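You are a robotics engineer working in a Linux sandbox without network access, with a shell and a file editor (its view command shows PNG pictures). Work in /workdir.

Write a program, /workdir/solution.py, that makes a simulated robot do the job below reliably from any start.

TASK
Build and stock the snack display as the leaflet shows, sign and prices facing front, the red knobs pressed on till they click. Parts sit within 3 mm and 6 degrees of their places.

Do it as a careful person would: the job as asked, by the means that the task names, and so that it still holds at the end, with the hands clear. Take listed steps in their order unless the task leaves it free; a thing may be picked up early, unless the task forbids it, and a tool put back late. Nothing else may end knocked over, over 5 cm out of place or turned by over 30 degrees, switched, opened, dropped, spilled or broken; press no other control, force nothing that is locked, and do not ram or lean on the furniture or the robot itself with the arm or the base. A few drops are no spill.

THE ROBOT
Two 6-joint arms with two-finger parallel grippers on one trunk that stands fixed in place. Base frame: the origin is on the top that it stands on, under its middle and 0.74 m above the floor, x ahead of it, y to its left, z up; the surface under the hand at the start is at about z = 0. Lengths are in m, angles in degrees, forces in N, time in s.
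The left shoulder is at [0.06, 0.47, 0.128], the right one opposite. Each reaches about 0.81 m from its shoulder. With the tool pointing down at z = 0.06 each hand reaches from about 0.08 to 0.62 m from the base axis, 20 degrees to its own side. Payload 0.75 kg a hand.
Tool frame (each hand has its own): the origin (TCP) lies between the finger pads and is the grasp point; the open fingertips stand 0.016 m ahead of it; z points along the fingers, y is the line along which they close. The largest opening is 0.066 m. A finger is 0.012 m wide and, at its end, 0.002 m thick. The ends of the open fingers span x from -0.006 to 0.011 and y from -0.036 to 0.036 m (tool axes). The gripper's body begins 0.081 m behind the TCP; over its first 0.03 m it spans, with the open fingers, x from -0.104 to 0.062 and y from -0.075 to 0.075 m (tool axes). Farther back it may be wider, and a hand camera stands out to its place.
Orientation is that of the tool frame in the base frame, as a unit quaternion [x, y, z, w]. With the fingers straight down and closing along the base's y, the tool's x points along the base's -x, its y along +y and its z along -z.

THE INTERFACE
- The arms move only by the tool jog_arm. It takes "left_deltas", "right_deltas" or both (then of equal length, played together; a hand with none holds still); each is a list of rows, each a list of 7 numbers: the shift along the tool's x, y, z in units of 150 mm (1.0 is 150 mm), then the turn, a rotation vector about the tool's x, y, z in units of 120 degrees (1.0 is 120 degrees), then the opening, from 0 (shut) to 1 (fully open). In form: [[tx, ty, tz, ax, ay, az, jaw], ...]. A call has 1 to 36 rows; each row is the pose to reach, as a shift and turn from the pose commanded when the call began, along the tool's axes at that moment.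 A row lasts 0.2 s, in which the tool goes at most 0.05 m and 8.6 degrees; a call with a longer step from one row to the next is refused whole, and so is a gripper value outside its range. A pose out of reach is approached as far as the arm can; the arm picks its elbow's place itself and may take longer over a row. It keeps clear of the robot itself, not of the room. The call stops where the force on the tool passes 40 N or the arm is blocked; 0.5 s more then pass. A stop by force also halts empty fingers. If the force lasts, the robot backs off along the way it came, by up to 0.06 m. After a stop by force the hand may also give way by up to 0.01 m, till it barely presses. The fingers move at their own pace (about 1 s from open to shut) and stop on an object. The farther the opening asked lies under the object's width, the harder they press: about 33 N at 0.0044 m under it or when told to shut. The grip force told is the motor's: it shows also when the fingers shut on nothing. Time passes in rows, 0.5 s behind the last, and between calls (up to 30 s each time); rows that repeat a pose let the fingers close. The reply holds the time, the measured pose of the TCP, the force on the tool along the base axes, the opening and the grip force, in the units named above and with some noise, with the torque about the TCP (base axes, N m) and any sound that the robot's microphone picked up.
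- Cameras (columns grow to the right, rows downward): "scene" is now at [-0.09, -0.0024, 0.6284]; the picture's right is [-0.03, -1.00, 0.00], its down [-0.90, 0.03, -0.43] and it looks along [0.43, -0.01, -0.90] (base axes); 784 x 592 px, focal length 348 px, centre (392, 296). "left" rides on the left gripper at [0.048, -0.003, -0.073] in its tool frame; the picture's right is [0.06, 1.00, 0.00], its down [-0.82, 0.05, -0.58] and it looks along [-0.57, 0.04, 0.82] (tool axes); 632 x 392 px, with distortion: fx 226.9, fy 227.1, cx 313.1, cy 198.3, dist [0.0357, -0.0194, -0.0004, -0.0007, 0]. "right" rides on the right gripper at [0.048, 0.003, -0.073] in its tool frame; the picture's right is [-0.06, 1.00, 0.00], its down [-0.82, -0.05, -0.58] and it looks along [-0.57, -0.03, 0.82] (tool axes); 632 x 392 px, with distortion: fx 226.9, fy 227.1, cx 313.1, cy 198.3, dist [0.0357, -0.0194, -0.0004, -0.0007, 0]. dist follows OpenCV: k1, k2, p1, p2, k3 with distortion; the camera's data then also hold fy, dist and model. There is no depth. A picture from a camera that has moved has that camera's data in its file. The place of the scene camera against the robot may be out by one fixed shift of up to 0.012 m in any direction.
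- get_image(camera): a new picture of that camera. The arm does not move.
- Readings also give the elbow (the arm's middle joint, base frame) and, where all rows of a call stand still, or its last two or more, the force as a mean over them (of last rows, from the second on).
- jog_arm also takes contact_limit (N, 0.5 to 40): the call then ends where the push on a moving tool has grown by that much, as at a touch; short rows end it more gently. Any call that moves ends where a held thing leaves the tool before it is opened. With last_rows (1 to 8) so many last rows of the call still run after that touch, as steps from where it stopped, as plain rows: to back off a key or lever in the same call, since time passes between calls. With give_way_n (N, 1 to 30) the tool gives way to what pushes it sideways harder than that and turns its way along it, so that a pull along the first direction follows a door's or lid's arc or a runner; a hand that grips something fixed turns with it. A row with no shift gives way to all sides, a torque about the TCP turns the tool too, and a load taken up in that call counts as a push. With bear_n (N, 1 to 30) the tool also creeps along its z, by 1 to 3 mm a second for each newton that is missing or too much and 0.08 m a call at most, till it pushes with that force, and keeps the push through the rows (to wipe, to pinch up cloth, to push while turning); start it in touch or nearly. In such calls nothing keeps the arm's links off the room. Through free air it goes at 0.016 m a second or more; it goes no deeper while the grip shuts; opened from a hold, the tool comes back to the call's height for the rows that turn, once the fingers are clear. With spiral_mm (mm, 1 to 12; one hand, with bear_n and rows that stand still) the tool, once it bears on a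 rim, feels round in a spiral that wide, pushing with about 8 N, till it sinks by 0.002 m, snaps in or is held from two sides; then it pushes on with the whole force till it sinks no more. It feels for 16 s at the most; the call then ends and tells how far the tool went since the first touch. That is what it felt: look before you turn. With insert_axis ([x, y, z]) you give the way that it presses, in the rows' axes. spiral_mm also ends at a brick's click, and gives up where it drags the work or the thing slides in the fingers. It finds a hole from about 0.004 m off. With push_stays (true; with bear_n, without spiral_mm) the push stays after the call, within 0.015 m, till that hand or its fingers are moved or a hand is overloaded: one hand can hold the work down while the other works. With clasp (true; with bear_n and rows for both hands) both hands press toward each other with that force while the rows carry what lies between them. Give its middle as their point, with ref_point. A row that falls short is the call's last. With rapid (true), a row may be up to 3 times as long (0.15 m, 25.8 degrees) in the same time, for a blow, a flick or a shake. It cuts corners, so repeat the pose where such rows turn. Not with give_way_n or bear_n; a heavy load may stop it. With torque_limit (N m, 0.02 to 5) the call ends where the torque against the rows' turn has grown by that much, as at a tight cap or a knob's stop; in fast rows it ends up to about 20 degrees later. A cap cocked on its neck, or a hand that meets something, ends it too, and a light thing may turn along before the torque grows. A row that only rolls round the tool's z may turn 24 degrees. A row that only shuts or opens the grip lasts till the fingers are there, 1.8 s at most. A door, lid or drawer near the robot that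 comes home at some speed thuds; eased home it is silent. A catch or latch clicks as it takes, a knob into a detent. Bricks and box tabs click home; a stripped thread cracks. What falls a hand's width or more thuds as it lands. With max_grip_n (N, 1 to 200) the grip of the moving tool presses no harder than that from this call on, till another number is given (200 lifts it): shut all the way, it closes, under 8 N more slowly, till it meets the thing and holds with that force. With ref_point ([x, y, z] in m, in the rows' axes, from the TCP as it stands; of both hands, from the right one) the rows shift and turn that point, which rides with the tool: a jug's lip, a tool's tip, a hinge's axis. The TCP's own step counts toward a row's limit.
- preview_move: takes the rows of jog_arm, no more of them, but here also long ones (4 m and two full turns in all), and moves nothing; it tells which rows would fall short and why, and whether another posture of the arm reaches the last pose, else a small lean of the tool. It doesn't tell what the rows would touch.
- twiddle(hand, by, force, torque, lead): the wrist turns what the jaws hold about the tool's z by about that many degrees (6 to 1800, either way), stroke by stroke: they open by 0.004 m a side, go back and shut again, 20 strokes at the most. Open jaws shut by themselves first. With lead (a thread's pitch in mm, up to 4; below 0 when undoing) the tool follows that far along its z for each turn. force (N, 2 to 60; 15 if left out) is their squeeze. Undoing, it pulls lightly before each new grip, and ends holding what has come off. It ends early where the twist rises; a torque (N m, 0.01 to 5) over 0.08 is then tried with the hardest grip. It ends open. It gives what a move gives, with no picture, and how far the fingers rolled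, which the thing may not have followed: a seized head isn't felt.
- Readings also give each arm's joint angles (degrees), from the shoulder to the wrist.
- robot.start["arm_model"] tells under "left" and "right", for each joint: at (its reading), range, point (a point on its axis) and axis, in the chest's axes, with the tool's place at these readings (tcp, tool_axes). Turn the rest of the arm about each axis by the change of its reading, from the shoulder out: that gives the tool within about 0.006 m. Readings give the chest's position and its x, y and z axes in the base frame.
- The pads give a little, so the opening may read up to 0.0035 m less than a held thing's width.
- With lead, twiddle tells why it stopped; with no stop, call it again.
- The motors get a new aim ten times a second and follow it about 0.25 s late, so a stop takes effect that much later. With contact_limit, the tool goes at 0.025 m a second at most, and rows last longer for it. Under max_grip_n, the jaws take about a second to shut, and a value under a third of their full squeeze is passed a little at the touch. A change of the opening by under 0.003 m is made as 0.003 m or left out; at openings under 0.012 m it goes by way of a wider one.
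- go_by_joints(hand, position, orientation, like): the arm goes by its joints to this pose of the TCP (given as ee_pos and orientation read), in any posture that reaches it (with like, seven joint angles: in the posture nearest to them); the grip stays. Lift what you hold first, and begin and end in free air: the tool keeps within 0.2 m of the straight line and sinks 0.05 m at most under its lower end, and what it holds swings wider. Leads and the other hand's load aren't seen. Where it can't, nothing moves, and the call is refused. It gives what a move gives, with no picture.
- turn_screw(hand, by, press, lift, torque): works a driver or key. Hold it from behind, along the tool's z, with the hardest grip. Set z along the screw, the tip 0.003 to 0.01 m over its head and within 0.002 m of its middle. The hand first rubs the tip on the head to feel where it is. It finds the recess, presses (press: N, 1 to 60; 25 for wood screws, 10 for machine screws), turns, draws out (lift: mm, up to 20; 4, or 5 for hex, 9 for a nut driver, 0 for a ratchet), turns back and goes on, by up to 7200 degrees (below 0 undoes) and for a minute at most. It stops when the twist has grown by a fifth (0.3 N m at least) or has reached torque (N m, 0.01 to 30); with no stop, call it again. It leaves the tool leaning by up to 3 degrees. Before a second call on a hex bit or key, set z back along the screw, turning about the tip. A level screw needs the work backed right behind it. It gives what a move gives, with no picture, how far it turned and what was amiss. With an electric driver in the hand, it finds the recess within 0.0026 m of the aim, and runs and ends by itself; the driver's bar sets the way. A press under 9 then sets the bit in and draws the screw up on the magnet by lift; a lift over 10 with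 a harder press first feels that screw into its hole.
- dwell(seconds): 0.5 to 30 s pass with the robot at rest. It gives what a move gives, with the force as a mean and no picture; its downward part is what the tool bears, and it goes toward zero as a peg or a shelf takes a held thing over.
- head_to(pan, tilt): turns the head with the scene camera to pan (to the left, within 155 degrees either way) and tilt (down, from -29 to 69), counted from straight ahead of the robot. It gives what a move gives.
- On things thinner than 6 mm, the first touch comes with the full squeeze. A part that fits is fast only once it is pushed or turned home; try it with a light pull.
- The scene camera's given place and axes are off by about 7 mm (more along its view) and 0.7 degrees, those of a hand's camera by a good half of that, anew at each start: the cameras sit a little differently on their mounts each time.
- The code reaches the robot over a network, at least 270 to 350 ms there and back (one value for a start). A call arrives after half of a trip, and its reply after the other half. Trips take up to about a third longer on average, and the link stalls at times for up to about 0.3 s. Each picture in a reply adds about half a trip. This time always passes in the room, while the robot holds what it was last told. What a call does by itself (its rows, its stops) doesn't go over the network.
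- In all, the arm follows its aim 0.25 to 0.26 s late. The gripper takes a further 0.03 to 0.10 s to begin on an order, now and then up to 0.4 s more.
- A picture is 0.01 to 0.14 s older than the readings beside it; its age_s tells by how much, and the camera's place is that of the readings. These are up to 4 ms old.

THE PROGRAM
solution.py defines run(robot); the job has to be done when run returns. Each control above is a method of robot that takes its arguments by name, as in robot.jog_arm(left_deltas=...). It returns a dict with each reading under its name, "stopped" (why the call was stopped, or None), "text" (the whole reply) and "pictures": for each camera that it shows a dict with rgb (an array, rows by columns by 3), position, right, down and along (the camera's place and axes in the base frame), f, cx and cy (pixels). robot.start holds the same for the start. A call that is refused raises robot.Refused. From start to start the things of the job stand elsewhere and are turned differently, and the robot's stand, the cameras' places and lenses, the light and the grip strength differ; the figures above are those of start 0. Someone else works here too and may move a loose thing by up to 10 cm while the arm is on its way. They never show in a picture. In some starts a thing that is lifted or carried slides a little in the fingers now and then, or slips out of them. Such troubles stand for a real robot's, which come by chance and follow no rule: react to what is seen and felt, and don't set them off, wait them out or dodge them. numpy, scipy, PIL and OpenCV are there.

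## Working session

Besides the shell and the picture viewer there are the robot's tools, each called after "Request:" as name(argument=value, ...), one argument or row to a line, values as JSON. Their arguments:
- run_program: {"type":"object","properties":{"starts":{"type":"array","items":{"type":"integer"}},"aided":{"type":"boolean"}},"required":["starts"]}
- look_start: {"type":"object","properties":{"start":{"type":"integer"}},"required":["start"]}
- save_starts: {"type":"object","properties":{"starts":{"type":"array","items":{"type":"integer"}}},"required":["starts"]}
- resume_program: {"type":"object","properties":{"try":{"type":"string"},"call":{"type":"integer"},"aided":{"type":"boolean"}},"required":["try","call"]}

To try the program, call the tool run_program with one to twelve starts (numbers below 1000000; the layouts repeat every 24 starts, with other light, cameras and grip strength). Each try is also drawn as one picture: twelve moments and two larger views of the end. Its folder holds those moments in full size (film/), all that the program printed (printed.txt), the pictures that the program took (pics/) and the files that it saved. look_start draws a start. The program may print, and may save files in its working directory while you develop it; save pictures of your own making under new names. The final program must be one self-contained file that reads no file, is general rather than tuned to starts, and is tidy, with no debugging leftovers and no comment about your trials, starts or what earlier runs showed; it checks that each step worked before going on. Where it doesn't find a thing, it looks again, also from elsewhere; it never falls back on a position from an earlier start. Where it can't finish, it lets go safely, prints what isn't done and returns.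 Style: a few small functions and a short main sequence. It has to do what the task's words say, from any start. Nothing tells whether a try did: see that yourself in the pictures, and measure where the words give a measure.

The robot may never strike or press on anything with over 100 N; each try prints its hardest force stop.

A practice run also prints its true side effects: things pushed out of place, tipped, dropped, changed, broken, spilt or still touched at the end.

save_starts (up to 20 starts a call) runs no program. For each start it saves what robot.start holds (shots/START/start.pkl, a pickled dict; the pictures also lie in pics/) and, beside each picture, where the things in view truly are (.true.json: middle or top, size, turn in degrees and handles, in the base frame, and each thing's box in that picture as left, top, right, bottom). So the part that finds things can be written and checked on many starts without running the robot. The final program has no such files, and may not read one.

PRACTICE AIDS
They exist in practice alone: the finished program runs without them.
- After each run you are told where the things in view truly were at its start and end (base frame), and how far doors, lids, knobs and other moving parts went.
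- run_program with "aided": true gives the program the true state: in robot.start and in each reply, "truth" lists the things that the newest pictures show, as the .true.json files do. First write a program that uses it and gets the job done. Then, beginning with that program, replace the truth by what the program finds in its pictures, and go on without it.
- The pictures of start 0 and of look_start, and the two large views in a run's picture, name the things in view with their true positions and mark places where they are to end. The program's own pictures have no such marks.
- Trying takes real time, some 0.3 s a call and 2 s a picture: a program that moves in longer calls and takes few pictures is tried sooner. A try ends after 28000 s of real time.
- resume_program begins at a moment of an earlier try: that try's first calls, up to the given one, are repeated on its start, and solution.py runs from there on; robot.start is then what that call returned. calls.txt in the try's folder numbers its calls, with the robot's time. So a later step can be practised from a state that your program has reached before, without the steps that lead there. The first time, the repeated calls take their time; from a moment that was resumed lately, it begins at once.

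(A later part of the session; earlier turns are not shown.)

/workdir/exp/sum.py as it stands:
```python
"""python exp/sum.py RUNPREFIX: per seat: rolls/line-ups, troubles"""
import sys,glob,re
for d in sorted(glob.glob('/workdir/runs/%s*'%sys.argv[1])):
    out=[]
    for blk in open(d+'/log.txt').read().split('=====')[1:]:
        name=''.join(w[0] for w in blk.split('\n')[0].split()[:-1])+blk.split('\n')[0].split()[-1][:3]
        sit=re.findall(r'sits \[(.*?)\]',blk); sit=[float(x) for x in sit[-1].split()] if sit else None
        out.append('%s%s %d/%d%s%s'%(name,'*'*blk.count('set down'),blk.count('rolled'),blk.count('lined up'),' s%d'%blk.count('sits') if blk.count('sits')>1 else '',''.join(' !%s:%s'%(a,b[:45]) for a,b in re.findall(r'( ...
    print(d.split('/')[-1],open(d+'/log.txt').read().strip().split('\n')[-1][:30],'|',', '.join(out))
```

Request:
run_program(
  starts=[36,37,38,39,40,41,42,43,44,45,46,47],
)

```text
start 36: the program ran to its end; ended at 1265 s after 593 calls; force stops 0; side effects: none; picture: runs/022_start36/film.png
truly, at the start (base frame, m): display plinth middle [0.282, -0.047, 0.018], turned -19.0 degrees; riser middle [0.152, 0.32, 0.027], turned -110.0 degrees; bag shelf middle [0.32, 0.294, 0.012], turned -93.0 degrees; pink mini bag middle [0.33, -0.409, 0.04], turned -113.0 degrees; green mini bag middle [0.4, -0.519, 0.04], turned -20.0 degrees; blue mini bag middle [0.273, -0.361, 0.04], turned -79.0 degrees; sign mast middle [0.474, -0.213, 0.104], turned -95.0 degrees; riser middle [0.528, -0.059, 0.027], turned 92.0 degrees; bag shelf middle [0.436, 0.244, 0.012], turned -86.0 degrees; pink mini bag middle [0.134, -0.27, 0.04], turned -66.0 degrees; green mini bag middle [0.51, 0.115, 0.04], turned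 21.0 degrees; blue mini bag middle [0.344, -0.238, 0.04], turned 133.0 degrees; sign mast middle [0.375, -0.333, 0.104], turned -117.0 degrees; header sign middle [0.594, 0.314, 0.028], turned -56.0 degrees; pink price tag middle [0.465, -0.425, 0.016], turned -146.0 degrees; green price tag middle [0.456, -0.344, 0.016], turned -114.0 degrees
truly, at the end (base frame, m): display plinth middle [0.282, -0.047, 0.018], turned -19.0 degrees; riser middle [0.393, -0.061, 0.049], turned 59.0 degrees; bag shelf middle [0.291, -0.026, 0.074], turned -19.0 degrees; pink mini bag middle [0.228, -0.004, 0.11], turned 161.0 degrees; green mini bag middle [0.291, -0.026, 0.11], turned 161.0 degrees; blue mini bag middle [0.334, -0.104, 0.07], turned 160.0 degrees; sign mast middle [0.215, 0.058, 0.114], turned 66.0 degrees; riser middle [0.189, 0.01, 0.049], turned 170.0 degrees; bag shelf middle [0.271, -0.082, 0.034], turned -19.0 degrees; pink mini bag middle [0.208, -0.06, 0.07], turned 160.0 degrees; green mini bag middle [0.272, -0.082, 0.07], turned -19.0 degrees; blue mini bag middle [0.353, -0.048, 0.11], turned 160.0 degrees; sign mast middle [0.401, -0.006, 0.114], turned -137.0 degrees; header sign middle [0.308, 0.026, 0.178], turned -19.0 degrees; pink price tag middle [0.193, -0.103, 0.026], turned -19.0 degrees; green price tag middle [0.256, -0.125, 0.026], turned -20.0 degrees
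The display is built and stocked.

start 37: the program ran to its end; ended at 1693 s after 731 calls; force stops 0; side effects: none; picture: runs/022_start37/film.png
truly, at the start (base frame, m): display plinth middle [0.347, 0.038, 0.018], turned 171.0 degrees; riser middle [0.167, -0.073, 0.027], turned 96.0 degrees; bag shelf middle [0.333, 0.464, 0.012], turned 86.0 degrees; pink mini bag middle [0.22, -0.135, 0.04], turned 127.0 degrees; green mini bag middle [0.279, -0.266, 0.04], turned 108.0 degrees; blue mini bag middle [0.363, -0.238, 0.04], turned -86.0 degrees; sign mast middle [0.466, -0.131, 0.104], turned -92.0 degrees; riser middle [0.638, 0.112, 0.027], turned 47.0 degrees; bag shelf middle [0.412, 0.219, 0.012], turned -3.0 degrees; pink mini bag middle [0.42, -0.352, 0.04], turned -146.0 degrees; green mini bag middle [0.105, -0.076, 0.04], turned 55.0 degrees; blue mini bag middle [0.332, -0.127, 0.04], turned -67.0 degrees; sign mast middle [0.488, -0.193, 0.104], turned -90.0 degrees; header sign middle [0.509, 0.362, 0.028], turned 44.0 degrees; pink price tag middle [0.199, -0.375, 0.016], turned -97.0 degrees; green price tag middle [0.413, -0.293, 0.016], turned 82.0 degrees
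truly, at the end (base frame, m): display plinth middle [0.347, 0.038, 0.018], turned 171.0 degrees; bag shelf middle [0.343, 0.015, 0.074], turned 172.0 degrees; pink mini bag middle [0.419, 0.063, 0.07], turned 171.0 degrees; green mini bag middle [0.342, 0.015, 0.11], turned -8.0 degrees; blue mini bag middle [0.277, 0.024, 0.11], turned -8.0 degrees; sign mast middle [0.238, -0.025, 0.114], turned -68.0 degrees; riser middle [0.236, 0.03, 0.049], turned -75.0 degrees; bag shelf middle [0.353, 0.073, 0.034], turned -9.0 degrees; pink mini bag middle [0.408, 0.005, 0.11], turned -9.0 degrees; green mini bag middle [0.352, 0.073, 0.07], turned -8.0 degrees; blue mini bag middle [0.288, 0.083, 0.07], turned -8.0 degrees; sign mast middle [0.432, -0.054, 0.114], turned -150.0 degrees; header sign middle [0.335, -0.039, 0.178], turned 172.0 degrees; pink price tag middle [0.424, 0.109, 0.026], turned 172.0 degrees; green price tag middle [0.359, 0.119, 0.026], turned 171.0 degrees; blue price tag middle [0.294, 0.129, 0.026], turned 171.0 degrees
The display is built and stocked.

start 38: the program ran to its end; ended at 1842 s after 855 calls; force stops 0; side effects: none; picture: runs/022_start38/film.png
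truly, at the start (base frame, m): display plinth middle [0.383, -0.002, 0.018], turned -96.0 degrees; riser middle [0.219, 0.5, 0.027], turned 169.0 degrees; bag shelf middle [0.301, 0.327, 0.012], turned -90.0 degrees; pink mini bag middle [0.328, -0.3, 0.04], turned 20.0 degrees; green mini bag middle [0.162, -0.245, 0.04], turned -14.0 degrees; blue mini bag middle [0.207, -0.019, 0.04], turned 89.0 degrees; sign mast middle [0.559, -0.061, 0.104], turned -87.0 degrees; riser middle [0.146, 0.016, 0.027], turned 88.0 degrees; bag shelf middle [0.376, 0.282, 0.012], turned 81.0 degrees; pink mini bag middle [0.165, -0.32, 0.04], turned 158.0 degrees; green mini bag middle [0.211, 0.064, 0.04], turned 93.0 degrees; blue mini bag middle [0.41, -0.225, 0.04], turned 128.0 degrees; sign mast middle [0.353, -0.244, 0.104], turned -109.0 degrees; header sign middle [0.526, 0.277, 0.028], turned -130.0 degrees; pink price tag middle [0.238, -0.114, 0.016], turned -103.0 degrees; green price tag middle [0.171, 0.146, 0.016], turned 158.0 degrees
truly, at the end (base frame, m): display plinth middle [0.383, -0.002, 0.018], turned -96.0 degrees; riser middle [0.418, 0.103, 0.049], turned 0.0 degrees; bag shelf middle [0.406, -0.004, 0.074], turned 84.0 degrees; pink mini bag middle [0.412, 0.062, 0.11], turned -96.0 degrees; green mini bag middle [0.347, 0.003, 0.07], turned 84.0 degrees; blue mini bag middle [0.4, -0.069, 0.11], turned -96.0 degrees; sign mast middle [0.471, 0.088, 0.114], turned -51.0 degrees; riser middle [0.395, -0.111, 0.049], turned -146.0 degrees; bag shelf middle [0.347, 0.002, 0.034], turned -96.0 degrees; pink mini bag middle [0.353, 0.068, 0.07], turned 84.0 degrees; green mini bag middle [0.406, -0.003, 0.11], turned -96.0 degrees; blue mini bag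 middle [0.34, -0.063, 0.07], turned -96.0 degrees; sign mast middle [0.45, -0.107, 0.114], turned -121.0 degrees; header sign middle [0.461, -0.009, 0.178], turned -96.0 degrees; pink price tag middle [0.309, 0.073, 0.026], turned -96.0 degrees; green price tag middle [0.302, 0.007, 0.026], turned -97.0 degrees
Trouble: the knob has shifted in the fingers
Trouble: the knob has shifted in the fingers
Trouble: the green tag does not go in
The display is built and stocked.

start 39: the program ran to its end; ended at 1372 s after 647 calls; force stops 0; side effects: none; picture: runs/022_start39/film.png
truly, at the start (base frame, m): display plinth middle [0.436, -0.007, 0.018], turned 0.0 degrees; riser middle [0.104, 0.145, 0.027], turned 114.0 degrees; bag shelf middle [0.309, 0.281, 0.012], turned 90.0 degrees; pink mini bag middle [0.157, -0.135, 0.04], turned 77.0 degrees; green mini bag middle [0.208, -0.432, 0.04], turned -130.0 degrees; blue mini bag middle [0.417, -0.315, 0.04], turned 48.0 degrees; sign mast middle [0.432, -0.252, 0.104], turned -108.0 degrees; riser middle [0.186, 0.162, 0.027], turned -110.0 degrees; bag shelf middle [0.375, 0.274, 0.012], turned -94.0 degrees; pink mini bag middle [0.447, -0.498, 0.04], turned -118.0 degrees; green mini bag middle [0.329, -0.514, 0.04], turned -153.0 degrees; blue mini bag middle [0.331, -0.36, 0.04], turned -9.0 degrees; sign mast middle [0.472, -0.197, 0.104], turned -71.0 degrees; header sign middle [0.573, 0.255, 0.028], turned 37.0 degrees; pink price tag middle [0.159, -0.261, 0.016], turned 58.0 degrees; green price tag middle [0.355, -0.248, 0.016], turned -22.0 degrees
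truly, at the end (base frame, m): display plinth middle [0.436, -0.006, 0.018], turned 0.0 degrees; riser middle [0.328, 0.019, 0.049], turned -59.0 degrees; bag shelf middle [0.436, 0.018, 0.074], turned 179.0 degrees; pink mini bag middle [0.371, 0.018, 0.11], turned -1.0 degrees; green mini bag middle [0.435, -0.043, 0.07], turned 178.0 degrees; blue mini bag middle [0.502, 0.018, 0.11], turned 179.0 degrees; sign mast middle [0.534, 0.071, 0.114], turned -7.0 degrees; bag shelf middle [0.435, -0.042, 0.034], turned -1.0 degrees; pink mini bag middle [0.369, -0.042, 0.07], turned -1.0 degrees; green mini bag middle [0.435, 0.018, 0.11], turned 179.0 degrees; blue mini bag middle [0.502, -0.044, 0.07], turned 179.0 degrees; sign mast middle [0.338, 0.072, 0.114], turned 66.0 degrees; header sign middle [0.436, 0.071, 0.178], turned 0.0 degrees; pink price tag middle [0.369, -0.088, 0.026], turned 0.0 degrees; green price tag middle [0.436, -0.088, 0.026], turned 0.0 degrees; blue price tag middle [0.501, -0.089, 0.026], turned -1.0 degrees
The display is built and stocked.

start 40: the program ran to its end; ended at 1668 s after 792 calls; force stops 0; side effects: none; picture: runs/022_start40/film.png
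truly, at the start (base frame, m): display plinth middle [0.4, -0.055, 0.018], turned -89.0 degrees; riser middle [0.348, 0.168, 0.027], turned 100.0 degrees; bag shelf middle [0.124, 0.226, 0.012], turned -98.0 degrees; pink mini bag middle [0.476, -0.415, 0.04], turned -161.0 degrees; green mini bag middle [0.377, -0.418, 0.04], turned 30.0 degrees; blue mini bag middle [0.246, -0.13, 0.04], turned 7.0 degrees; sign mast middle [0.444, -0.22, 0.104], turned -92.0 degrees; riser middle [0.294, 0.152, 0.027], turned 40.0 degrees; bag shelf middle [0.336, 0.361, 0.012], turned -96.0 degrees; pink mini bag middle [0.255, -0.223, 0.04], turned 65.0 degrees; green mini bag middle [0.561, -0.007, 0.04], turned 4.0 degrees; blue mini bag middle [0.2, -0.324, 0.04], turned 158.0 degrees; sign mast middle [0.444, -0.275, 0.104], turned -126.0 degrees; header sign middle [0.45, 0.236, 0.028], turned 95.0 degrees; pink price tag middle [0.315, -0.5, 0.016], turned 135.0 degrees; green price tag middle [0.217, -0.026, 0.016], turned -2.0 degrees
truly, at the end (base frame, m): display plinth middle [0.4, -0.055, 0.018], turned -89.0 degrees; riser middle [0.423, 0.053, 0.049], turned -112.0 degrees; bag shelf middle [0.423, -0.055, 0.074], turned 91.0 degrees; pink mini bag middle [0.422, 0.012, 0.11], turned -89.0 degrees; green mini bag middle [0.423, -0.054, 0.11], turned -89.0 degrees; blue mini bag middle [0.424, -0.122, 0.11], turned -89.0 degrees; sign mast middle [0.477, 0.044, 0.114], turned 34.0 degrees; riser middle [0.425, -0.163, 0.049], turned -92.0 degrees; bag shelf middle [0.364, -0.055, 0.034], turned 91.0 degrees; pink mini bag middle [0.363, 0.012, 0.07], turned -89.0 degrees; green mini bag middle [0.364, -0.055, 0.07], turned -88.0 degrees; blue mini bag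 middle [0.366, -0.122, 0.07], turned -89.0 degrees; sign mast middle [0.48, -0.151, 0.114], turned -109.0 degrees; header sign middle [0.478, -0.053, 0.178], turned -89.0 degrees; pink price tag middle [0.318, 0.01, 0.026], turned -89.0 degrees; green price tag middle [0.319, -0.056, 0.026], turned -89.0 degrees
Trouble: the header has slipped out of the fingers
Trouble: the blue tag has slipped out of the fingers
The display is built and stocked.

start 41: the program ran to its end; ended at 1478 s after 682 calls; force stops 0; side effects: none; picture: runs/022_start41/film.png
truly, at the start (base frame, m): display plinth middle [0.396, 0.077, 0.018], turned -85.0 degrees; riser middle [0.201, 0.294, 0.027], turned 59.0 degrees; bag shelf middle [0.323, 0.47, 0.012], turned 74.0 degrees; pink mini bag middle [0.258, -0.29, 0.04], turned -139.0 degrees; green mini bag middle [0.368, -0.434, 0.04], turned 128.0 degrees; blue mini bag middle [0.081, -0.247, 0.04], turned -67.0 degrees; sign mast middle [0.421, -0.19, 0.104], turned -62.0 degrees; riser middle [0.107, 0.096, 0.027], turned 78.0 degrees; bag shelf middle [0.428, 0.427, 0.012], turned 93.0 degrees; pink mini bag middle [0.587, 0.037, 0.04], turned -33.0 degrees; green mini bag middle [0.192, 0.006, 0.04], turned 141.0 degrees; blue mini bag middle [0.218, -0.144, 0.04], turned -144.0 degrees; sign mast middle [0.368, -0.219, 0.104], turned -91.0 degrees; header sign middle [0.583, 0.413, 0.028], turned 128.0 degrees; pink price tag middle [0.293, -0.21, 0.016], turned -168.0 degrees; green price tag middle [0.244, 0.102, 0.016], turned -134.0 degrees
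truly, at the end (base frame, m): display plinth middle [0.396, 0.077, 0.018], turned -85.0 degrees; riser middle [0.411, 0.186, 0.049], turned -62.0 degrees; bag shelf middle [0.419, 0.078, 0.074], turned -85.0 degrees; pink mini bag middle [0.354, 0.139, 0.07], turned -85.0 degrees; green mini bag middle [0.359, 0.075, 0.07], turned -85.0 degrees; blue mini bag middle [0.365, 0.009, 0.07], turned 95.0 degrees; sign mast middle [0.466, 0.181, 0.114], turned -122.0 degrees; riser middle [0.429, -0.029, 0.049], turned -158.0 degrees; bag shelf middle [0.36, 0.074, 0.034], turned -85.0 degrees; pink mini bag middle [0.413, 0.144, 0.11], turned 95.0 degrees; green mini bag middle [0.419, 0.078, 0.11], turned -85.0 degrees; blue mini bag middle [0.425, 0.013, 0.11], turned 95.0 degrees; sign mast middle [0.482, -0.015, 0.114], turned -124.0 degrees; header sign middle [0.474, 0.083, 0.178], turned -85.0 degrees; pink price tag middle [0.309, 0.135, 0.026], turned -85.0 degrees; green price tag middle [0.315, 0.07, 0.026], turned -86.0 degrees
The display is built and stocked.

start 42: the program ran to its end; ended at 1457 s after 682 calls; force stops 0; side effects: none; picture: runs/022_start42/film.png
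truly, at the start (base frame, m): display plinth middle [0.38, 0.043, 0.018], turned -90.0 degrees; riser middle [0.289, 0.216, 0.027], turned 118.0 degrees; bag shelf middle [0.588, 0.192, 0.012], turned -106.0 degrees; pink mini bag middle [0.29, -0.183, 0.04], turned 26.0 degrees; green mini bag middle [0.057, -0.323, 0.04], turned -136.0 degrees; blue mini bag middle [0.368, -0.214, 0.04], turned 24.0 degrees; sign mast middle [0.485, -0.171, 0.104], turned -91.0 degrees; riser middle [0.105, 0.151, 0.027], turned -104.0 degrees; bag shelf middle [0.293, 0.576, 0.012], turned -12.0 degrees; pink mini bag middle [0.369, -0.289, 0.04], turned -87.0 degrees; green mini bag middle [0.197, 0.108, 0.04], turned -96.0 degrees; blue mini bag middle [0.468, -0.295, 0.04], turned 172.0 degrees; sign mast middle [0.435, -0.232, 0.104], turned -63.0 degrees; header sign middle [0.417, 0.344, 0.028], turned -153.0 degrees; pink price tag middle [0.362, -0.433, 0.016], turned 10.0 degrees; green price tag middle [0.21, -0.357, 0.016], turned 32.0 degrees
truly, at the end (base frame, m): display plinth middle [0.38, 0.043, 0.018], turned -90.0 degrees; riser middle [0.404, 0.151, 0.049], turned -39.0 degrees; bag shelf middle [0.404, 0.043, 0.074], turned -90.0 degrees; pink mini bag middle [0.403, 0.109, 0.11], turned 90.0 degrees; green mini bag middle [0.344, 0.043, 0.07], turned -89.0 degrees; blue mini bag middle [0.404, -0.024, 0.11], turned 90.0 degrees; sign mast middle [0.445, -0.054, 0.114], turned 31.0 degrees; riser middle [0.404, -0.065, 0.049], turned 31.0 degrees; bag shelf middle [0.344, 0.043, 0.034], turned 90.0 degrees; pink mini bag middle [0.343, 0.108, 0.07], turned 90.0 degrees; green mini bag middle [0.403, 0.044, 0.11], turned 90.0 degrees; blue mini bag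 middle [0.345, -0.023, 0.07], turned 90.0 degrees; sign mast middle [0.445, 0.142, 0.114], turned -82.0 degrees; header sign middle [0.436, 0.045, 0.177], turned -90.0 degrees; pink price tag middle [0.299, 0.109, 0.026], turned -90.0 degrees; green price tag middle [0.299, 0.043, 0.026], turned -90.0 degrees
The display is built and stocked.

start 43: the program ran to its end; ended at 1568 s after 736 calls; force stops 0; side effects: none; picture: runs/022_start43/film.png
truly, at the start (base frame, m): display plinth middle [0.398, 0.062, 0.018], turned -90.0 degrees; riser middle [0.575, 0.287, 0.027], turned -67.0 degrees; bag shelf middle [0.291, 0.332, 0.012], turned -90.0 degrees; pink mini bag middle [0.294, -0.133, 0.04], turned 4.0 degrees; green mini bag middle [0.335, -0.335, 0.04], turned -88.0 degrees; blue mini bag middle [0.194, -0.108, 0.04], turned 61.0 degrees; sign mast middle [0.381, -0.178, 0.104], turned -68.0 degrees; riser middle [0.248, 0.08, 0.027], turned -162.0 degrees; bag shelf middle [0.406, 0.358, 0.012], turned -94.0 degrees; pink mini bag middle [0.193, -0.217, 0.04], turned 76.0 degrees; green mini bag middle [0.242, -0.01, 0.04], turned 139.0 degrees; blue mini bag middle [0.173, -0.331, 0.04], turned 71.0 degrees; sign mast middle [0.499, -0.192, 0.104], turned -114.0 degrees; header sign middle [0.465, 0.367, 0.028], turned -91.0 degrees; pink price tag middle [0.401, -0.426, 0.016], turned 163.0 degrees; green price tag middle [0.403, -0.353, 0.016], turned -126.0 degrees
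truly, at the end (base frame, m): display plinth middle [0.398, 0.062, 0.018], turned -90.0 degrees; riser middle [0.421, 0.171, 0.049], turned 46.0 degrees; bag shelf middle [0.421, 0.063, 0.074], turned 90.0 degrees; pink mini bag middle [0.42, 0.129, 0.11], turned 90.0 degrees; green mini bag middle [0.362, 0.062, 0.07], turned 90.0 degrees; blue mini bag middle [0.42, -0.003, 0.11], turned -89.0 degrees; sign mast middle [0.475, 0.161, 0.114], turned 32.0 degrees; riser middle [0.422, -0.045, 0.049], turned -19.0 degrees; bag shelf middle [0.361, 0.063, 0.034], turned -90.0 degrees; pink mini bag middle [0.36, 0.128, 0.07], turned 90.0 degrees; green mini bag middle [0.42, 0.062, 0.11], turned -90.0 degrees; blue mini bag middle [0.362, -0.004, 0.07], turned -90.0 degrees; sign mast middle [0.477, -0.035, 0.114], turned -108.0 degrees; header sign middle [0.476, 0.063, 0.178], turned -90.0 degrees; pink price tag middle [0.316, 0.128, 0.026], turned -89.0 degrees; green price tag middle [0.316, 0.062, 0.026], turned -90.0 degrees
Trouble: the knob is not where it was
Trouble: the green tag does not go in
The display is built and stocked.

start 44: the program ran to its end; ended at 1537 s after 726 calls; force stops 0; side effects: none; picture: runs/022_start44/film.png
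truly, at the start (base frame, m): display plinth middle [0.321, 0.063, 0.018], turned 86.0 degrees; riser middle [0.271, 0.297, 0.027], turned 9.0 degrees; bag shelf middle [0.327, 0.399, 0.012], turned -88.0 degrees; pink mini bag middle [0.331, -0.273, 0.04], turned -30.0 degrees; green mini bag middle [0.101, -0.232, 0.04], turned -25.0 degrees; blue mini bag middle [0.345, -0.176, 0.04], turned 117.0 degrees; sign mast middle [0.473, -0.111, 0.104], turned -127.0 degrees; riser middle [0.224, 0.508, 0.027], turned 137.0 degrees; bag shelf middle [0.396, 0.365, 0.012], turned -91.0 degrees; pink mini bag middle [0.204, -0.335, 0.04], turned 95.0 degrees; green mini bag middle [0.518, 0.1, 0.04], turned -118.0 degrees; blue mini bag middle [0.251, -0.129, 0.04], turned -150.0 degrees; sign mast middle [0.445, -0.18, 0.104], turned -61.0 degrees; header sign middle [0.567, 0.277, 0.028], turned -19.0 degrees; pink price tag middle [0.32, -0.356, 0.016], turned -58.0 degrees; green price tag middle [0.169, -0.13, 0.016], turned -133.0 degrees
truly, at the end (base frame, m): display plinth middle [0.321, 0.063, 0.018], turned 86.0 degrees; riser middle [0.288, -0.043, 0.049], turned 162.0 degrees; bag shelf middle [0.297, 0.064, 0.074], turned -95.0 degrees; pink mini bag middle [0.291, -0.001, 0.11], turned -95.0 degrees; green mini bag middle [0.357, 0.059, 0.07], turned 86.0 degrees; blue mini bag middle [0.303, 0.129, 0.11], turned -95.0 degrees; sign mast middle [0.25, 0.167, 0.114], turned 174.0 degrees; riser middle [0.305, 0.172, 0.049], turned 135.0 degrees; bag shelf middle [0.356, 0.06, 0.034], turned -94.0 degrees; pink mini bag middle [0.35, -0.006, 0.07], turned 86.0 degrees; green mini bag middle [0.297, 0.063, 0.11], turned 85.0 degrees; blue mini bag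 middle [0.362, 0.126, 0.07], turned 86.0 degrees; sign mast middle [0.235, -0.029, 0.114], turned -12.0 degrees; header sign middle [0.243, 0.068, 0.178], turned 86.0 degrees; pink price tag middle [0.398, -0.008, 0.026], turned 86.0 degrees; green price tag middle [0.403, 0.057, 0.026], turned 86.0 degrees
Trouble: the knob is not where it was
The display is built and stocked.

start 45: the program ran to its end; ended at 1521 s after 674 calls; force stops 0; side effects: none; picture: runs/022_start45/film.png
truly, at the start (base frame, m): display plinth middle [0.391, 0.082, 0.018], turned -92.0 degrees; riser middle [0.238, 0.157, 0.027], turned -138.0 degrees; bag shelf middle [0.326, 0.378, 0.012], turned -85.0 degrees; pink mini bag middle [0.295, -0.121, 0.04], turned -92.0 degrees; green mini bag middle [0.138, -0.336, 0.04], turned -151.0 degrees; blue mini bag middle [0.429, -0.102, 0.04], turned -127.0 degrees; sign mast middle [0.382, -0.192, 0.104], turned -91.0 degrees; riser middle [0.15, 0.364, 0.027], turned 114.0 degrees; bag shelf middle [0.392, 0.358, 0.012], turned -90.0 degrees; pink mini bag middle [0.426, -0.235, 0.04], turned -6.0 degrees; green mini bag middle [0.209, -0.13, 0.04], turned 27.0 degrees; blue mini bag middle [0.561, 0.139, 0.04], turned 40.0 degrees; sign mast middle [0.479, -0.166, 0.104], turned -108.0 degrees; header sign middle [0.548, 0.384, 0.028], turned 4.0 degrees; pink price tag middle [0.124, -0.254, 0.016], turned 122.0 degrees; green price tag middle [0.13, -0.01, 0.016], turned -3.0 degrees
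truly, at the end (base frame, m): display plinth middle [0.391, 0.082, 0.018], turned -92.0 degrees; bag shelf middle [0.415, 0.082, 0.074], turned 88.0 degrees; pink mini bag middle [0.416, 0.148, 0.11], turned -92.0 degrees; green mini bag middle [0.355, 0.085, 0.07], turned -92.0 degrees; blue mini bag middle [0.353, 0.019, 0.07], turned 88.0 degrees; sign mast middle [0.472, 0.178, 0.114], turned 8.0 degrees; riser middle [0.412, -0.026, 0.049], turned -37.0 degrees; bag shelf middle [0.355, 0.084, 0.034], turned -92.0 degrees; pink mini bag middle [0.357, 0.15, 0.07], turned 88.0 degrees; green mini bag middle [0.414, 0.083, 0.11], turned -92.0 degrees; blue mini bag middle [0.412, 0.016, 0.11], turned 88.0 degrees; sign mast middle [0.466, -0.018, 0.114], turned -100.0 degrees; header sign middle [0.469, 0.08, 0.178], turned -92.0 degrees; pink price tag middle [0.311, 0.151, 0.026], turned -92.0 degrees; green price tag middle [0.309, 0.085, 0.026], turned -92.0 degrees; blue price tag middle [0.308, 0.019, 0.026], turned -92.0 degrees
The display is built and stocked.

start 46: the program ran to its end; ended at 1639 s after 742 calls; force stops 0; side effects: none; picture: runs/022_start46/film.png
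truly, at the start (base frame, m): display plinth middle [0.377, 0.014, 0.018], turned 179.0 degrees; riser middle [0.337, 0.442, 0.027], turned 14.0 degrees; bag shelf middle [0.324, 0.288, 0.012], turned -90.0 degrees; pink mini bag middle [0.403, -0.509, 0.04], turned -107.0 degrees; green mini bag middle [0.46, -0.356, 0.04], turned -158.0 degrees; blue mini bag middle [0.574, -0.065, 0.04], turned 24.0 degrees; sign mast middle [0.365, -0.166, 0.104], turned -88.0 degrees; riser middle [0.146, 0.191, 0.027], turned -31.0 degrees; bag shelf middle [0.427, 0.287, 0.012], turned -87.0 degrees; pink mini bag middle [0.291, -0.165, 0.04], turned 3.0 degrees; green mini bag middle [0.215, -0.24, 0.04], turned 150.0 degrees; blue mini bag middle [0.182, -0.365, 0.04], turned 74.0 degrees; sign mast middle [0.45, -0.219, 0.104], turned -68.0 degrees; header sign middle [0.556, 0.258, 0.028], turned 100.0 degrees; pink price tag middle [0.432, -0.139, 0.016], turned 156.0 degrees; green price tag middle [0.203, -0.142, 0.016], turned -9.0 degrees
truly, at the end (base frame, m): display plinth middle [0.377, 0.014, 0.018], turned 179.0 degrees; bag shelf middle [0.378, 0.05, 0.034], turned -1.0 degrees; pink mini bag middle [0.442, -0.011, 0.11], turned 178.0 degrees; green mini bag middle [0.377, -0.009, 0.11], turned -2.0 degrees; blue mini bag middle [0.31, -0.007, 0.11], turned -2.0 degrees; sign mast middle [0.474, -0.067, 0.114], turned -84.0 degrees; riser middle [0.269, -0.007, 0.049], turned 42.0 degrees; bag shelf middle [0.376, -0.009, 0.074], turned 178.0 degrees; pink mini bag middle [0.445, 0.049, 0.07], turned 179.0 degrees; green mini bag middle [0.379, 0.05, 0.07], turned 179.0 degrees; blue mini bag middle [0.313, 0.051, 0.07], turned -1.0 degrees; sign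 mast middle [0.277, -0.062, 0.114], turned 111.0 degrees; header sign middle [0.376, -0.064, 0.178], turned 179.0 degrees; pink price tag middle [0.445, 0.095, 0.026], turned 179.0 degrees; green price tag middle [0.379, 0.096, 0.026], turned 179.0 degrees; blue price tag middle [0.313, 0.097, 0.026], turned 178.0 degrees
The display is built and stocked.

start 47: the program ran to its end; ended at 1784 s after 833 calls; force stops 0; side effects: none; picture: runs/022_start47/film.png
truly, at the start (base frame, m): display plinth middle [0.382, 0.058, 0.018], turned -90.0 degrees; riser middle [0.182, 0.048, 0.027], turned -175.0 degrees; bag shelf middle [0.323, 0.442, 0.012], turned -89.0 degrees; pink mini bag middle [0.131, -0.11, 0.04], turned 61.0 degrees; green mini bag middle [0.394, -0.221, 0.04], turned 61.0 degrees; blue mini bag middle [0.296, -0.122, 0.04], turned 71.0 degrees; sign mast middle [0.443, -0.118, 0.104], turned -111.0 degrees; riser middle [0.226, 0.17, 0.027], turned 11.0 degrees; bag shelf middle [0.415, 0.35, 0.012], turned -92.0 degrees; pink mini bag middle [0.168, -0.326, 0.04], turned -50.0 degrees; green mini bag middle [0.54, 0.155, 0.04], turned -98.0 degrees; blue mini bag middle [0.298, -0.428, 0.04], turned 86.0 degrees; sign mast middle [0.364, -0.155, 0.104], turned -117.0 degrees; header sign middle [0.515, 0.33, 0.028], turned -107.0 degrees; pink price tag middle [0.116, -0.222, 0.016], turned -79.0 degrees; green price tag middle [0.397, -0.373, 0.016], turned 56.0 degrees
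truly, at the end (base frame, m): display plinth middle [0.382, 0.058, 0.018], turned -90.0 degrees; riser middle [0.406, -0.05, 0.049], turned 35.0 degrees; bag shelf middle [0.405, 0.057, 0.074], turned 90.0 degrees; pink mini bag middle [0.405, 0.122, 0.11], turned -90.0 degrees; green mini bag middle [0.405, 0.058, 0.11], turned -90.0 degrees; blue mini bag middle [0.406, -0.008, 0.11], turned -90.0 degrees; sign mast middle [0.46, 0.156, 0.114], turned -112.0 degrees; riser middle [0.406, 0.165, 0.049], turned 144.0 degrees; bag shelf middle [0.346, 0.058, 0.034], turned -90.0 degrees; pink mini bag middle [0.345, 0.124, 0.07], turned 90.0 degrees; green mini bag middle [0.345, 0.058, 0.07], turned -90.0 degrees; blue mini bag middle [0.347, -0.008, 0.07], turned -90.0 degrees; sign mast middle [0.46, -0.04, 0.114], turned -140.0 degrees; header sign middle [0.46, 0.058, 0.178], turned -90.0 degrees; pink price tag middle [0.3, 0.124, 0.026], turned -90.0 degrees; green price tag middle [0.3, 0.058, 0.026], turned -90.0 degrees
Trouble: the knob has shifted in the fingers
Trouble: the green bag does not go in
The display is built and stocked.
```

```bash
cd /workdir && ls runs/022_start42 | grep -vE "^(o|w|state)[0-9]" ; ls runs/022_start42/film; tail -n 12 runs/022_start42/printed.txt | cut -c1-600; cp -r src src_022; df -h . | tail -1
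```

```text
calls.txt
film
film.png
log.txt
pics
printed.txt
replies.txt
solution.py
00_0s.png
01_49s.png
02_146s.png
03_225s.png
04_330s.png
05_477s.png
06_670s.png
07_784s.png
08_925s.png
09_1088s.png
10_1371s.png
11_1457s.png
The display is built and stocked.
/dev/vda        252G  6.5G   75G   8% /
```

View /workdir/runs/022_start42/film.png

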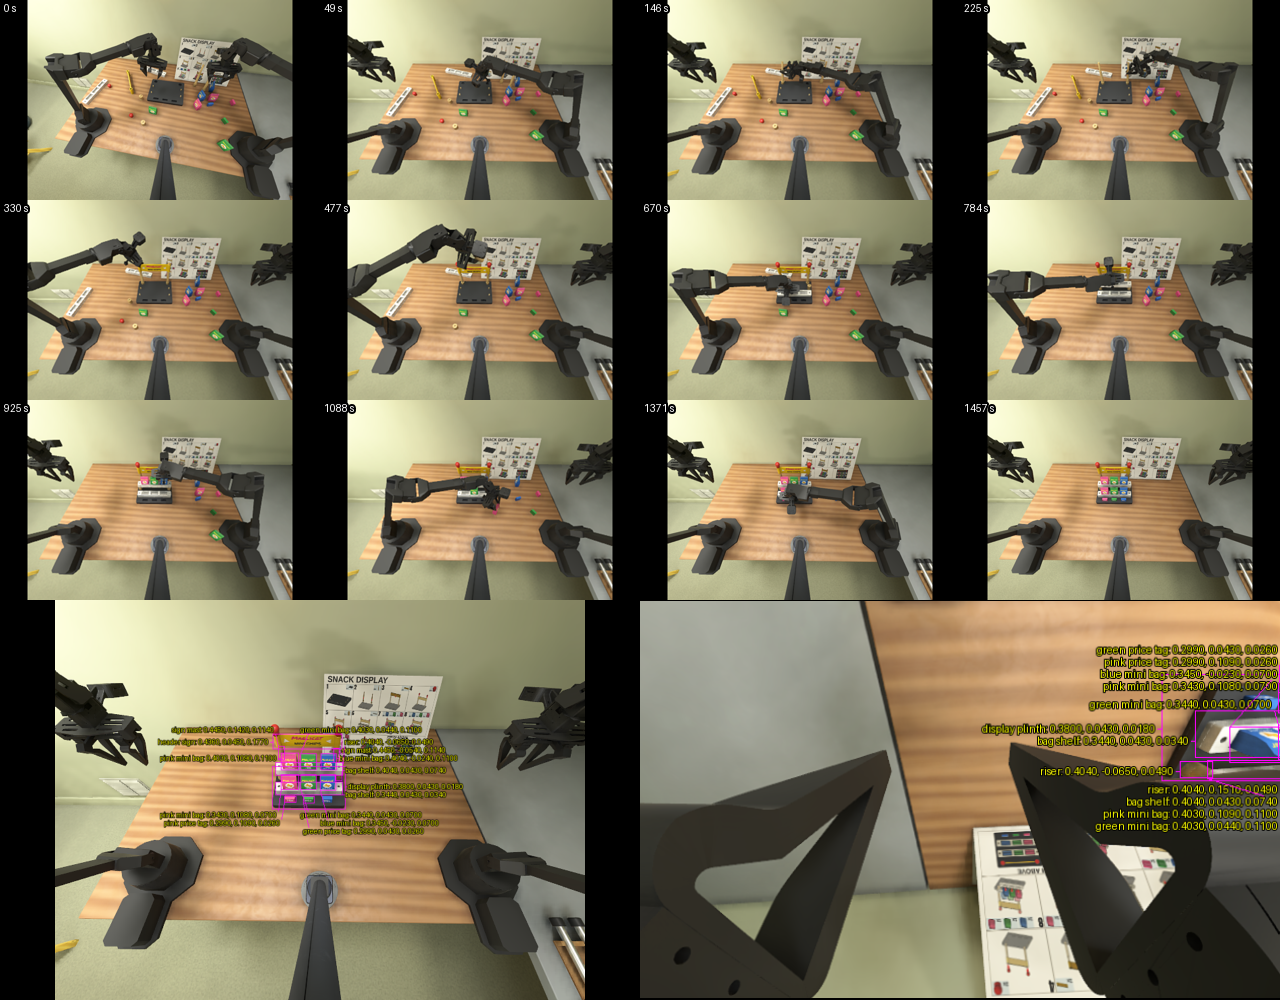

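```bash
cd /workdir && python exp/sum.py 022 2>&1 | cut -c1-220 | head -40; grep -nE "=====|mast:|header:|sits|press|click" runs/022_start42/log.txt | sed -n 1,75p | cut -c1-230
```

```text
022_start36  593 1264.4 end; cpu 232 | pre 0/0, lmas 1/2, rmas 1/3, hea 1/2, lkno 1/2, rkno 1/2, lris 1/2, rris* 1/2, lshe* 1/2, ushe* 1/2, ugbag 1/2, upbag 1/4, ubbag 1/2, lgbag 1/4, lpbag 1/2, lbbag 1/2, ptag 1/2, gtag
022_start37  731 1692.3 end; cpu 362 | pre**** 0/0, lmas 3/8, rmas 1/2, hea 1/2, lkno 2/4, rkno 1/2, lris 1/2, rris 1/2, lshe 1/2, ushe 1/2, ugbag 1/4, upbag 1/2, ubbag 1/2, lgbag* 1/3, lpbag* 1/2, lbbag 1/2, ptag 2/3, g
022_start38  855 1841.4 end; cpu 330 | pre 0/0, lmas 1/3, rmas 1/2 s2, hea* 1/4, lkno 2/6, rkno* 0/0 !196:the knob has shifted in the fingers, rkno* 2/7 !241:the knob has shifted in the fingers, rkno* 1/2, lris 2/4, rris
022_start39  647 1371.5 end; cpu 253 | pre 0/0, lmas 1/4, rmas 2/5, hea 1/3, lkno 1/2, rkno 1/4, pre 0/0, lris 1/2, rris 2/6, lshe 2/5, ushe* 1/4, ugbag 1/2, upbag 2/4, ubbag 1/4, lgbag 4/14, lpbag 1/2, lbbag 1/2, ptag 1
022_start40  792 1667.3 end; cpu 307 | pre 0/0, lmas 1/3, rmas 3/11, hea* 0/0 !125:the header has slipped out of the fingers, hea* 1/2 s2, pre 0/0, lkno 1/2, rkno 2/7, lris 1/3, rris 1/2, lshe 1/4, ushe 1/2, ugbag 1/2, u
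022_start41  682 1477.8 end; cpu 261 | pre* 0/0, lmas 1/2, rmas 1/3, hea* 1/2, lkno 1/2, rkno 2/4, lris 1/2, rris 1/2, lshe 1/2, ushe 2/4, ugbag 1/2, upbag 1/2, ubbag 2/5, lgbag 1/2, lpbag* 1/3, lbbag 1/2, ptag* 2/3, gta
022_start42  682 1456.6 end; cpu 254 | pre 0/0, lmas 1/4, rmas 2/4, hea 1/2, lkno 1/2, rkno 3/7, lris 1/2, rris 1/4, lshe 3/11, ushe 1/3, ugbag 2/4, upbag 1/3, ubbag 1/3, lgbag* 1/2, lpbag* 1/2, lbbag 1/2, ptag* 1/2, gta
022_start43  736 1567.2 end; cpu 289 | pre 0/0, lmas 2/5, rmas 1/2, hea 1/2, lkno 2/4, rkno 0/0 !166:the knob is not where it was, rkno 5/16, pre 0/0, lris 1/2, rris 1/2, lshe 1/2, ushe 1/2, ugbag 1/2, upbag 1/2, ubbag 1
022_start44  726 1536.5 end; cpu 304 | pre 0/0, lmas 3/7, pre 0/0, rmas 1/2, hea 1/3, lkno 0/0 !177:the knob is not where it was, lkno 1/2, pre 0/0, rkno 1/2, lris* 1/2, rris 1/2, lshe 1/2, ushe 1/3, ugbag 1/2, upbag 1/2
022_start45  674 1519.8 end; cpu 292 | pre* 0/0, lmas 1/2, rmas 1/4, hea 1/2, lkno 2/3, rkno 3/9, lris 1/2, rris 1/4, lshe 1/2, ushe 1/4, ugbag* 1/2, upbag* 1/3, ubbag 1/4, lgbag* 1/2, lpbag* 1/2, lbbag 1/2, ptag* 1/2, g
022_start46  742 1638.1 end; cpu 310 | pre* 0/0, lmas 1/2, rmas 4/7, hea* 1/2, lkno 2/4, rkno 1/4, lris 1/2, rris 1/2, lshe 1/3, ushe 1/2, ugbag 1/3, upbag* 2/5, ubbag 4/8, lgbag 1/3, lpbag* 1/2, lbbag 1/4, ptag* 1/3, gt
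022_start47  833 1783.3 end; cpu 321 | pre 0/0, lmas 1/2, rmas 1/4, hea 1/2, lkno 3/8, rkno* 0/0 !172:the knob has shifted in the fingers, rkno 1/4, lris 1/2, rris 1/2, lshe 1/2, ushe 1/2, ugbag* 8/24 !420:the green bag 
13:  21   66.4 ===== prepare
16:  24   75.3    look header:ok(e0.88 p0.56 s24 n390 d7.2/0.9)
22:  29   87.0 ===== left mast
27:  33  115.2    look mast:ok(e0.71 p0.93 s11 n196 d3.4/1.1)
30:  37  122.7    look mast:ok(e0.74 p0.73 s3 n191 d1.8/0.6)
33:  39  130.0    look plinth:ok(e0.83 p0.58 s1 n111 d1.0/0.2) mast:ok(e0.79 p0.31 s1 n187 d0.6/0.2)
36:  42  135.6    look plinth:ok(e0.83 p0.81 s0 n26 d0.1/0.0) mast:ok(e0.76 p0.10 s0 n187 d0.2/0.1)
38:  44  138.3    look plinth:ok(e0.84 p0.01 s0 n24 d0.3/0.0) mast:ok(e0.77 p0.18 s0 n188 d0.1/0.0)
40:  46  141.2    look plinth:ok(e0.87 p0.04 s0 n21 d0.2/0.1) mast:ok(e0.76 p0.14 s0 n188 d0.1/0.0)
42:  52  149.2    look plinth:unseen mast:ok(e0.82 p0.41 s1 n172 d0.7/0.2)
45:  54  152.1    look plinth:unseen mast:ok(e0.81 p0.43 s2 n177 d2.6/1.2)
49:  57  157.1    look plinth:ok(e0.87 p0.98 s0 n72 d0.3/0.1) mast:ok(e0.78 p0.91 s1 n191 d1.2/0.7)
50:  57  157.1    sits [-0.6  0.5 -0.1  0.1  0.7  0. ] True
51:  57  157.1 ===== right mast
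56:  62  174.2    look mast:ok(e0.66 p1.00 s2 n205 d0.8/0.3)
59:  66  181.8    look mast:ok(e0.76 p0.30 s5 n187 d2.3/0.5)
62:  69  193.4    look plinth:ok(e0.93 p0.42 s4 n227 d1.5/0.2) mast:ok(e0.79 p0.33 s0 n187 d0.2/0.1)
65:  72  199.5    look plinth:ok(e0.92 p0.68 s2 n249 d0.8/0.1) mast:ok(e0.81 p0.18 s0 n187 d0.2/0.0)
67:  78  207.6    look plinth:ok(e0.82 p0.86 s1 n220 d0.7/0.1) mast:ok(e0.78 p0.21 s26 n179 d3.0/1.4)
70:  80  212.0    look plinth:ok(e0.92 p0.93 s3 n258 d1.2/0.1) mast:ok(e0.77 p0.35 s2 n189 d0.5/0.3)
72:  82  214.6    look plinth:ok(e0.92 p0.94 s0 n254 d0.2/0.0) mast:ok(e0.77 p0.30 s0 n189 d0.0/0.0)
74:  88  222.3    look plinth:ok(e0.84 p0.90 s1 n239 d0.5/0.1) mast:ok(e0.79 p0.25 s5 n178 d2.3/1.0)
77:  90  225.0    look plinth:ok(e0.81 p0.88 s0 n249 d0.2/0.0) mast:ok(e0.80 p0.25 s13 n178 d3.5/1.6)
81:  93  230.4    look plinth:ok(e0.90 p0.83 s0 n304 d0.2/0.0) mast:ok(e0.80 p0.50 s1 n181 d0.9/0.7)
82:  93  230.4    sits [-0.3  0.7 -0.4 -0.3  0.7  0. ] True
83:  93  230.4 ===== header
88:  98  242.4    look header:ok(e0.91 p0.29 s3 n283 d1.3/0.5)
89: 100  245.9    look header:ok(e0.86 p0.50 s1 n304 d0.4/0.1)
92: 107  259.0    look header:ok(e0.70 p0.62 s2 n222 d1.2/0.3)
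95: 109  267.6    look plinth:ok(e0.87 p0.90 s1 n231 d1.3/0.2) header:ok(e0.76 p0.68 s1 n222 d0.5/0.3) mast:ok(e0.71 p1.00 s5 n125 d0.6/0.5) mast:unseen
98: 112  273.1    look plinth:ok(e0.89 p0.88 s1 n262 d0.8/0.1) header:ok(e0.74 p0.70 s0 n224 d0.3/0.2) mast:ok(e0.71 p1.00 s2 n98 d0.3/0.3) mast:unseen
100: 118  281.7    look plinth:ok(e0.88 p0.95 s1 n201 d0.9/0.1) header:ok(e0.74 p0.78 s0 n223 d0.2/0.3) mast:ok(e0.75 p0.94 s0 n34 d0.3/0.1) mast:ok(e0.62 p0.94 s1 n32 d0.4/0.2)
103: 120  284.8    look plinth:ok(e0.88 p0.92 s1 n219 d0.4/0.0) header:ok(e0.77 p0.77 s0 n222 d0.3/0.1) mast:ok(e0.69 p0.94 s0 n31 d0.2/0.1) mast:ok(e0.64 p0.96 s2 n33 d0.2/0.3)
104: 122  288.7    look plinth:ok(e0.90 p0.87 s1 n258 d0.6/0.1) header:ok(e0.74 p0.70 s0 n210 d0.3/0.3) mast:ok(e0.58 p0.86 s0 n26 d1.4/0.2) mast:okW(e0.74 p0.86 s2 n33 d1.8/0.6)
108: 125  294.0    look plinth:ok(e0.88 p0.98 s1 n263 d0.8/0.2) header:ok(e0.78 p0.63 s0 n288 d1.5/1.1)
109: 125  294.0    sits [ 0.4  0.3 -2.4  0.6 -0.7  0. ] True
110: 125  294.0 ===== left knob
122: 138  326.6    look plinth:ok(e0.91 p0.97 s3 n90 d1.1/0.3) knob:ok(e0.61 p0.51 s0 n103 d0.3/0.2) mast:ok(e0.52 p1.00 s2 n52 d0.2/0.3)
125: 141  331.8    look plinth:ok(e0.91 p0.93 s0 n109 d0.2/0.0) knob:ok(e0.66 p0.48 s0 n102 d0.3/0.1) mast:unseen
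127: 147  341.1    look plinth:ok(e0.94 p0.94 s0 n164 d0.3/0.1) knob:ok(e0.59 p0.49 s0 n102 d0.1/0.4) mast:ok(e0.85 p0.95 s0 n41 d0.6/0.2)
130: 148  345.0    probed [3.8, 3.9, -8.2, 1.9, -1.2, -0.1] F [3.1, -2.8, 16.7] pressed 14
132: 149  347.0    probed [4.9, 3.7, -10.5, 2.6, -2.0, -0.2] F [3.4, -3.3, 21.3] pressed 20
133: 150  351.9    probed [2.9, 1.2, -10.3, 1.1, -0.8, -0.3] F [-2.5, 1.4, 3.8] pressed 1
136: 152  355.9 ===== right knob
148: 165  389.5    look plinth:unseen knob:ok(e0.60 p0.56 s1 n106 d0.4/1.5) mast:ok(e0.46 p0.96 s1 n54 d1.0/0.2)
151: 168  395.6    look plinth:unseen knob:ok(e0.60 p0.51 s2 n107 d0.5/1.6) mast:ok(e0.59 p0.11 s0 n27 d0.1/0.1)
153: 170  398.6    look plinth:unseen knob:ok(e0.60 p0.42 s1 n107 d0.2/0.8) mast:unseen
156: 172  402.3    look plinth:unseen knob:ok(e0.61 p0.48 s0 n107 d0.1/0.3) mast:okW(e0.68 p0.08 s1 n32 d1.7/0.3)
158: 177  409.9    look plinth:unseen knob:ok(e0.61 p0.49 s0 n107 d0.2/0.1) mast:unseen
162: 180  416.0    look plinth:unseen knob:ok(e0.55 p0.54 s0 n107 d0.2/0.1) mast:okW(e0.74 p0.11 s1 n28 d2.4/0.3)
164: 182  419.4    look plinth:unseen knob:ok(e0.60 p0.55 s0 n107 d0.1/0.2) mast:ok(e0.54 p0.96 s4 n44 d0.4/0.2)
166: 184  422.8    look plinth:unseen knob:ok(e0.61 p0.53 s0 n107 d0.1/0.1) mast:okW(e0.71 p0.20 s1 n23 d1.9/0.2)
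168: 190  431.9    look plinth:unseen knob:ok(e0.60 p0.53 s0 n107 d0.2/0.2) mast:unseen
171: 191  435.3    probed [-0.3, 0.7, -7.0, 1.4, -2.1, -0.5] F [4.2, -6.4, 10.1] pressed 14
172: 192  437.7    probed [1.0, -0.1, -7.4, 2.9, -4.1, -0.6] F [4.0, -4.4, 16.5] pressed 20
174: 193  439.9    probed [3.2, -1.6, -16.8, 3.9, -5.1, -0.9] F [3.3, -4.2, 21.1] pressed 26
175: 194  444.8    probed [1.0, -3.0, -16.9, 1.8, -2.9, -0.6] F [-3.6, 4.0, 5.0] pressed 1
178: 196  448.6 ===== left riser
180: 197  448.6    look mast:NO(e0.31 p0.69 s0 n33 d0.3/0.1)
193: 212  486.7    look plinth:ok(e0.97 p0.96 s2 n148 d0.8/0.2) mast:NO(e0.22 p0.08 s10 n147 d1.0/0.2) riser:ok(e0.80 p0.41 s0 n119 d0.2/0.1)
195: 218  494.7    look plinth:ok(e0.96 p1.00 s1 n141 d0.4/0.2) mast:NO(e0.50 p0.04 s11 n141 d1.3/0.2) riser:ok(e0.73 p0.24 s0 n119 d0.1/0.1)
198: 220  497.5    look plinth:ok(e0.96 p0.95 s1 n133 d0.3/0.0) mast:NO(e0.44 p0.03 s10 n142 d1.2/0.2) riser:ok(e0.72 p0.24 s0 n119 d0.1/0.1)
202: 223  502.9    look plinth:ok(e0.94 p0.95 s2 n284 d0.7/0.1) mast:NO(e0.41 p0.17 s4 n113 d0.7/0.1) riser:ok(e0.79 p0.69 s0 n129 d0.7/0.3)
203: 223  502.9    sits [-0.5  0.4 -0.2 -0.1  0.2 -0. ] True
204: 223  502.9 ===== right riser
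217: 236  535.8    look plinth:ok(e0.91 p0.99 s4 n286 d1.0/0.3) mast:NO(e0.41 p0.89 s14 n90 d3.3/0.7) riser:ok(e0.80 p0.24 s0 n119 d0.5/0.3)
220: 239  541.8    look plinth:ok(e0.94 p0.97 s1 n150 d0.4/0.0) mast:NO(e0.34 p0.52 s2 n114 d0.8/0.1) riser:ok(e0.78 p0.28 s0 n119 d0.2/0.2)
222: 241  544.9    look plinth:ok(e0.90 p0.97 s0 n158 d0.3/0.0) mast:NO(e0.37 p0.51 s3 n115 d0.8/0.1) riser:ok(e0.79 p0.30 s0 n119 d0.1/0.1)
224: 243  548.0    look plinth:ok(e0.93 p0.97 s0 n154 d0.1/0.0) mast:NO(e0.31 p0.56 s3 n114 d0.8/0.1) riser:ok(e0.80 p0.30 s0 n119 d0.1/0.1)
234: 254  564.7    sits [0.4 0.4 0.2 0.1 0.1 0. ] True
235: 254  564.7 ===== lower shelf
237: 255  564.7    look header:NO(e0.48 p0.11 s0 n62 d0.2/0.0)
283: 310  683.7    sits [-0.6 -0.3  0.5 -0.7 -0.   0. ] True
284: 310  683.7 ===== upper shelf
296: 322  716.8    look plinth:ok(e0.90 p0.96 s4 n156 d1.5/0.3) shelf:ok(e0.80 p0.99 s1 n347 d0.1/0.3) mast:NO(e0.26 p0.73 s1 n123 d0.4/0.1) mast:NO(e0.38 p0.71 s7 n94 d1.0/0.1) riser:unseen riser:unseen
```

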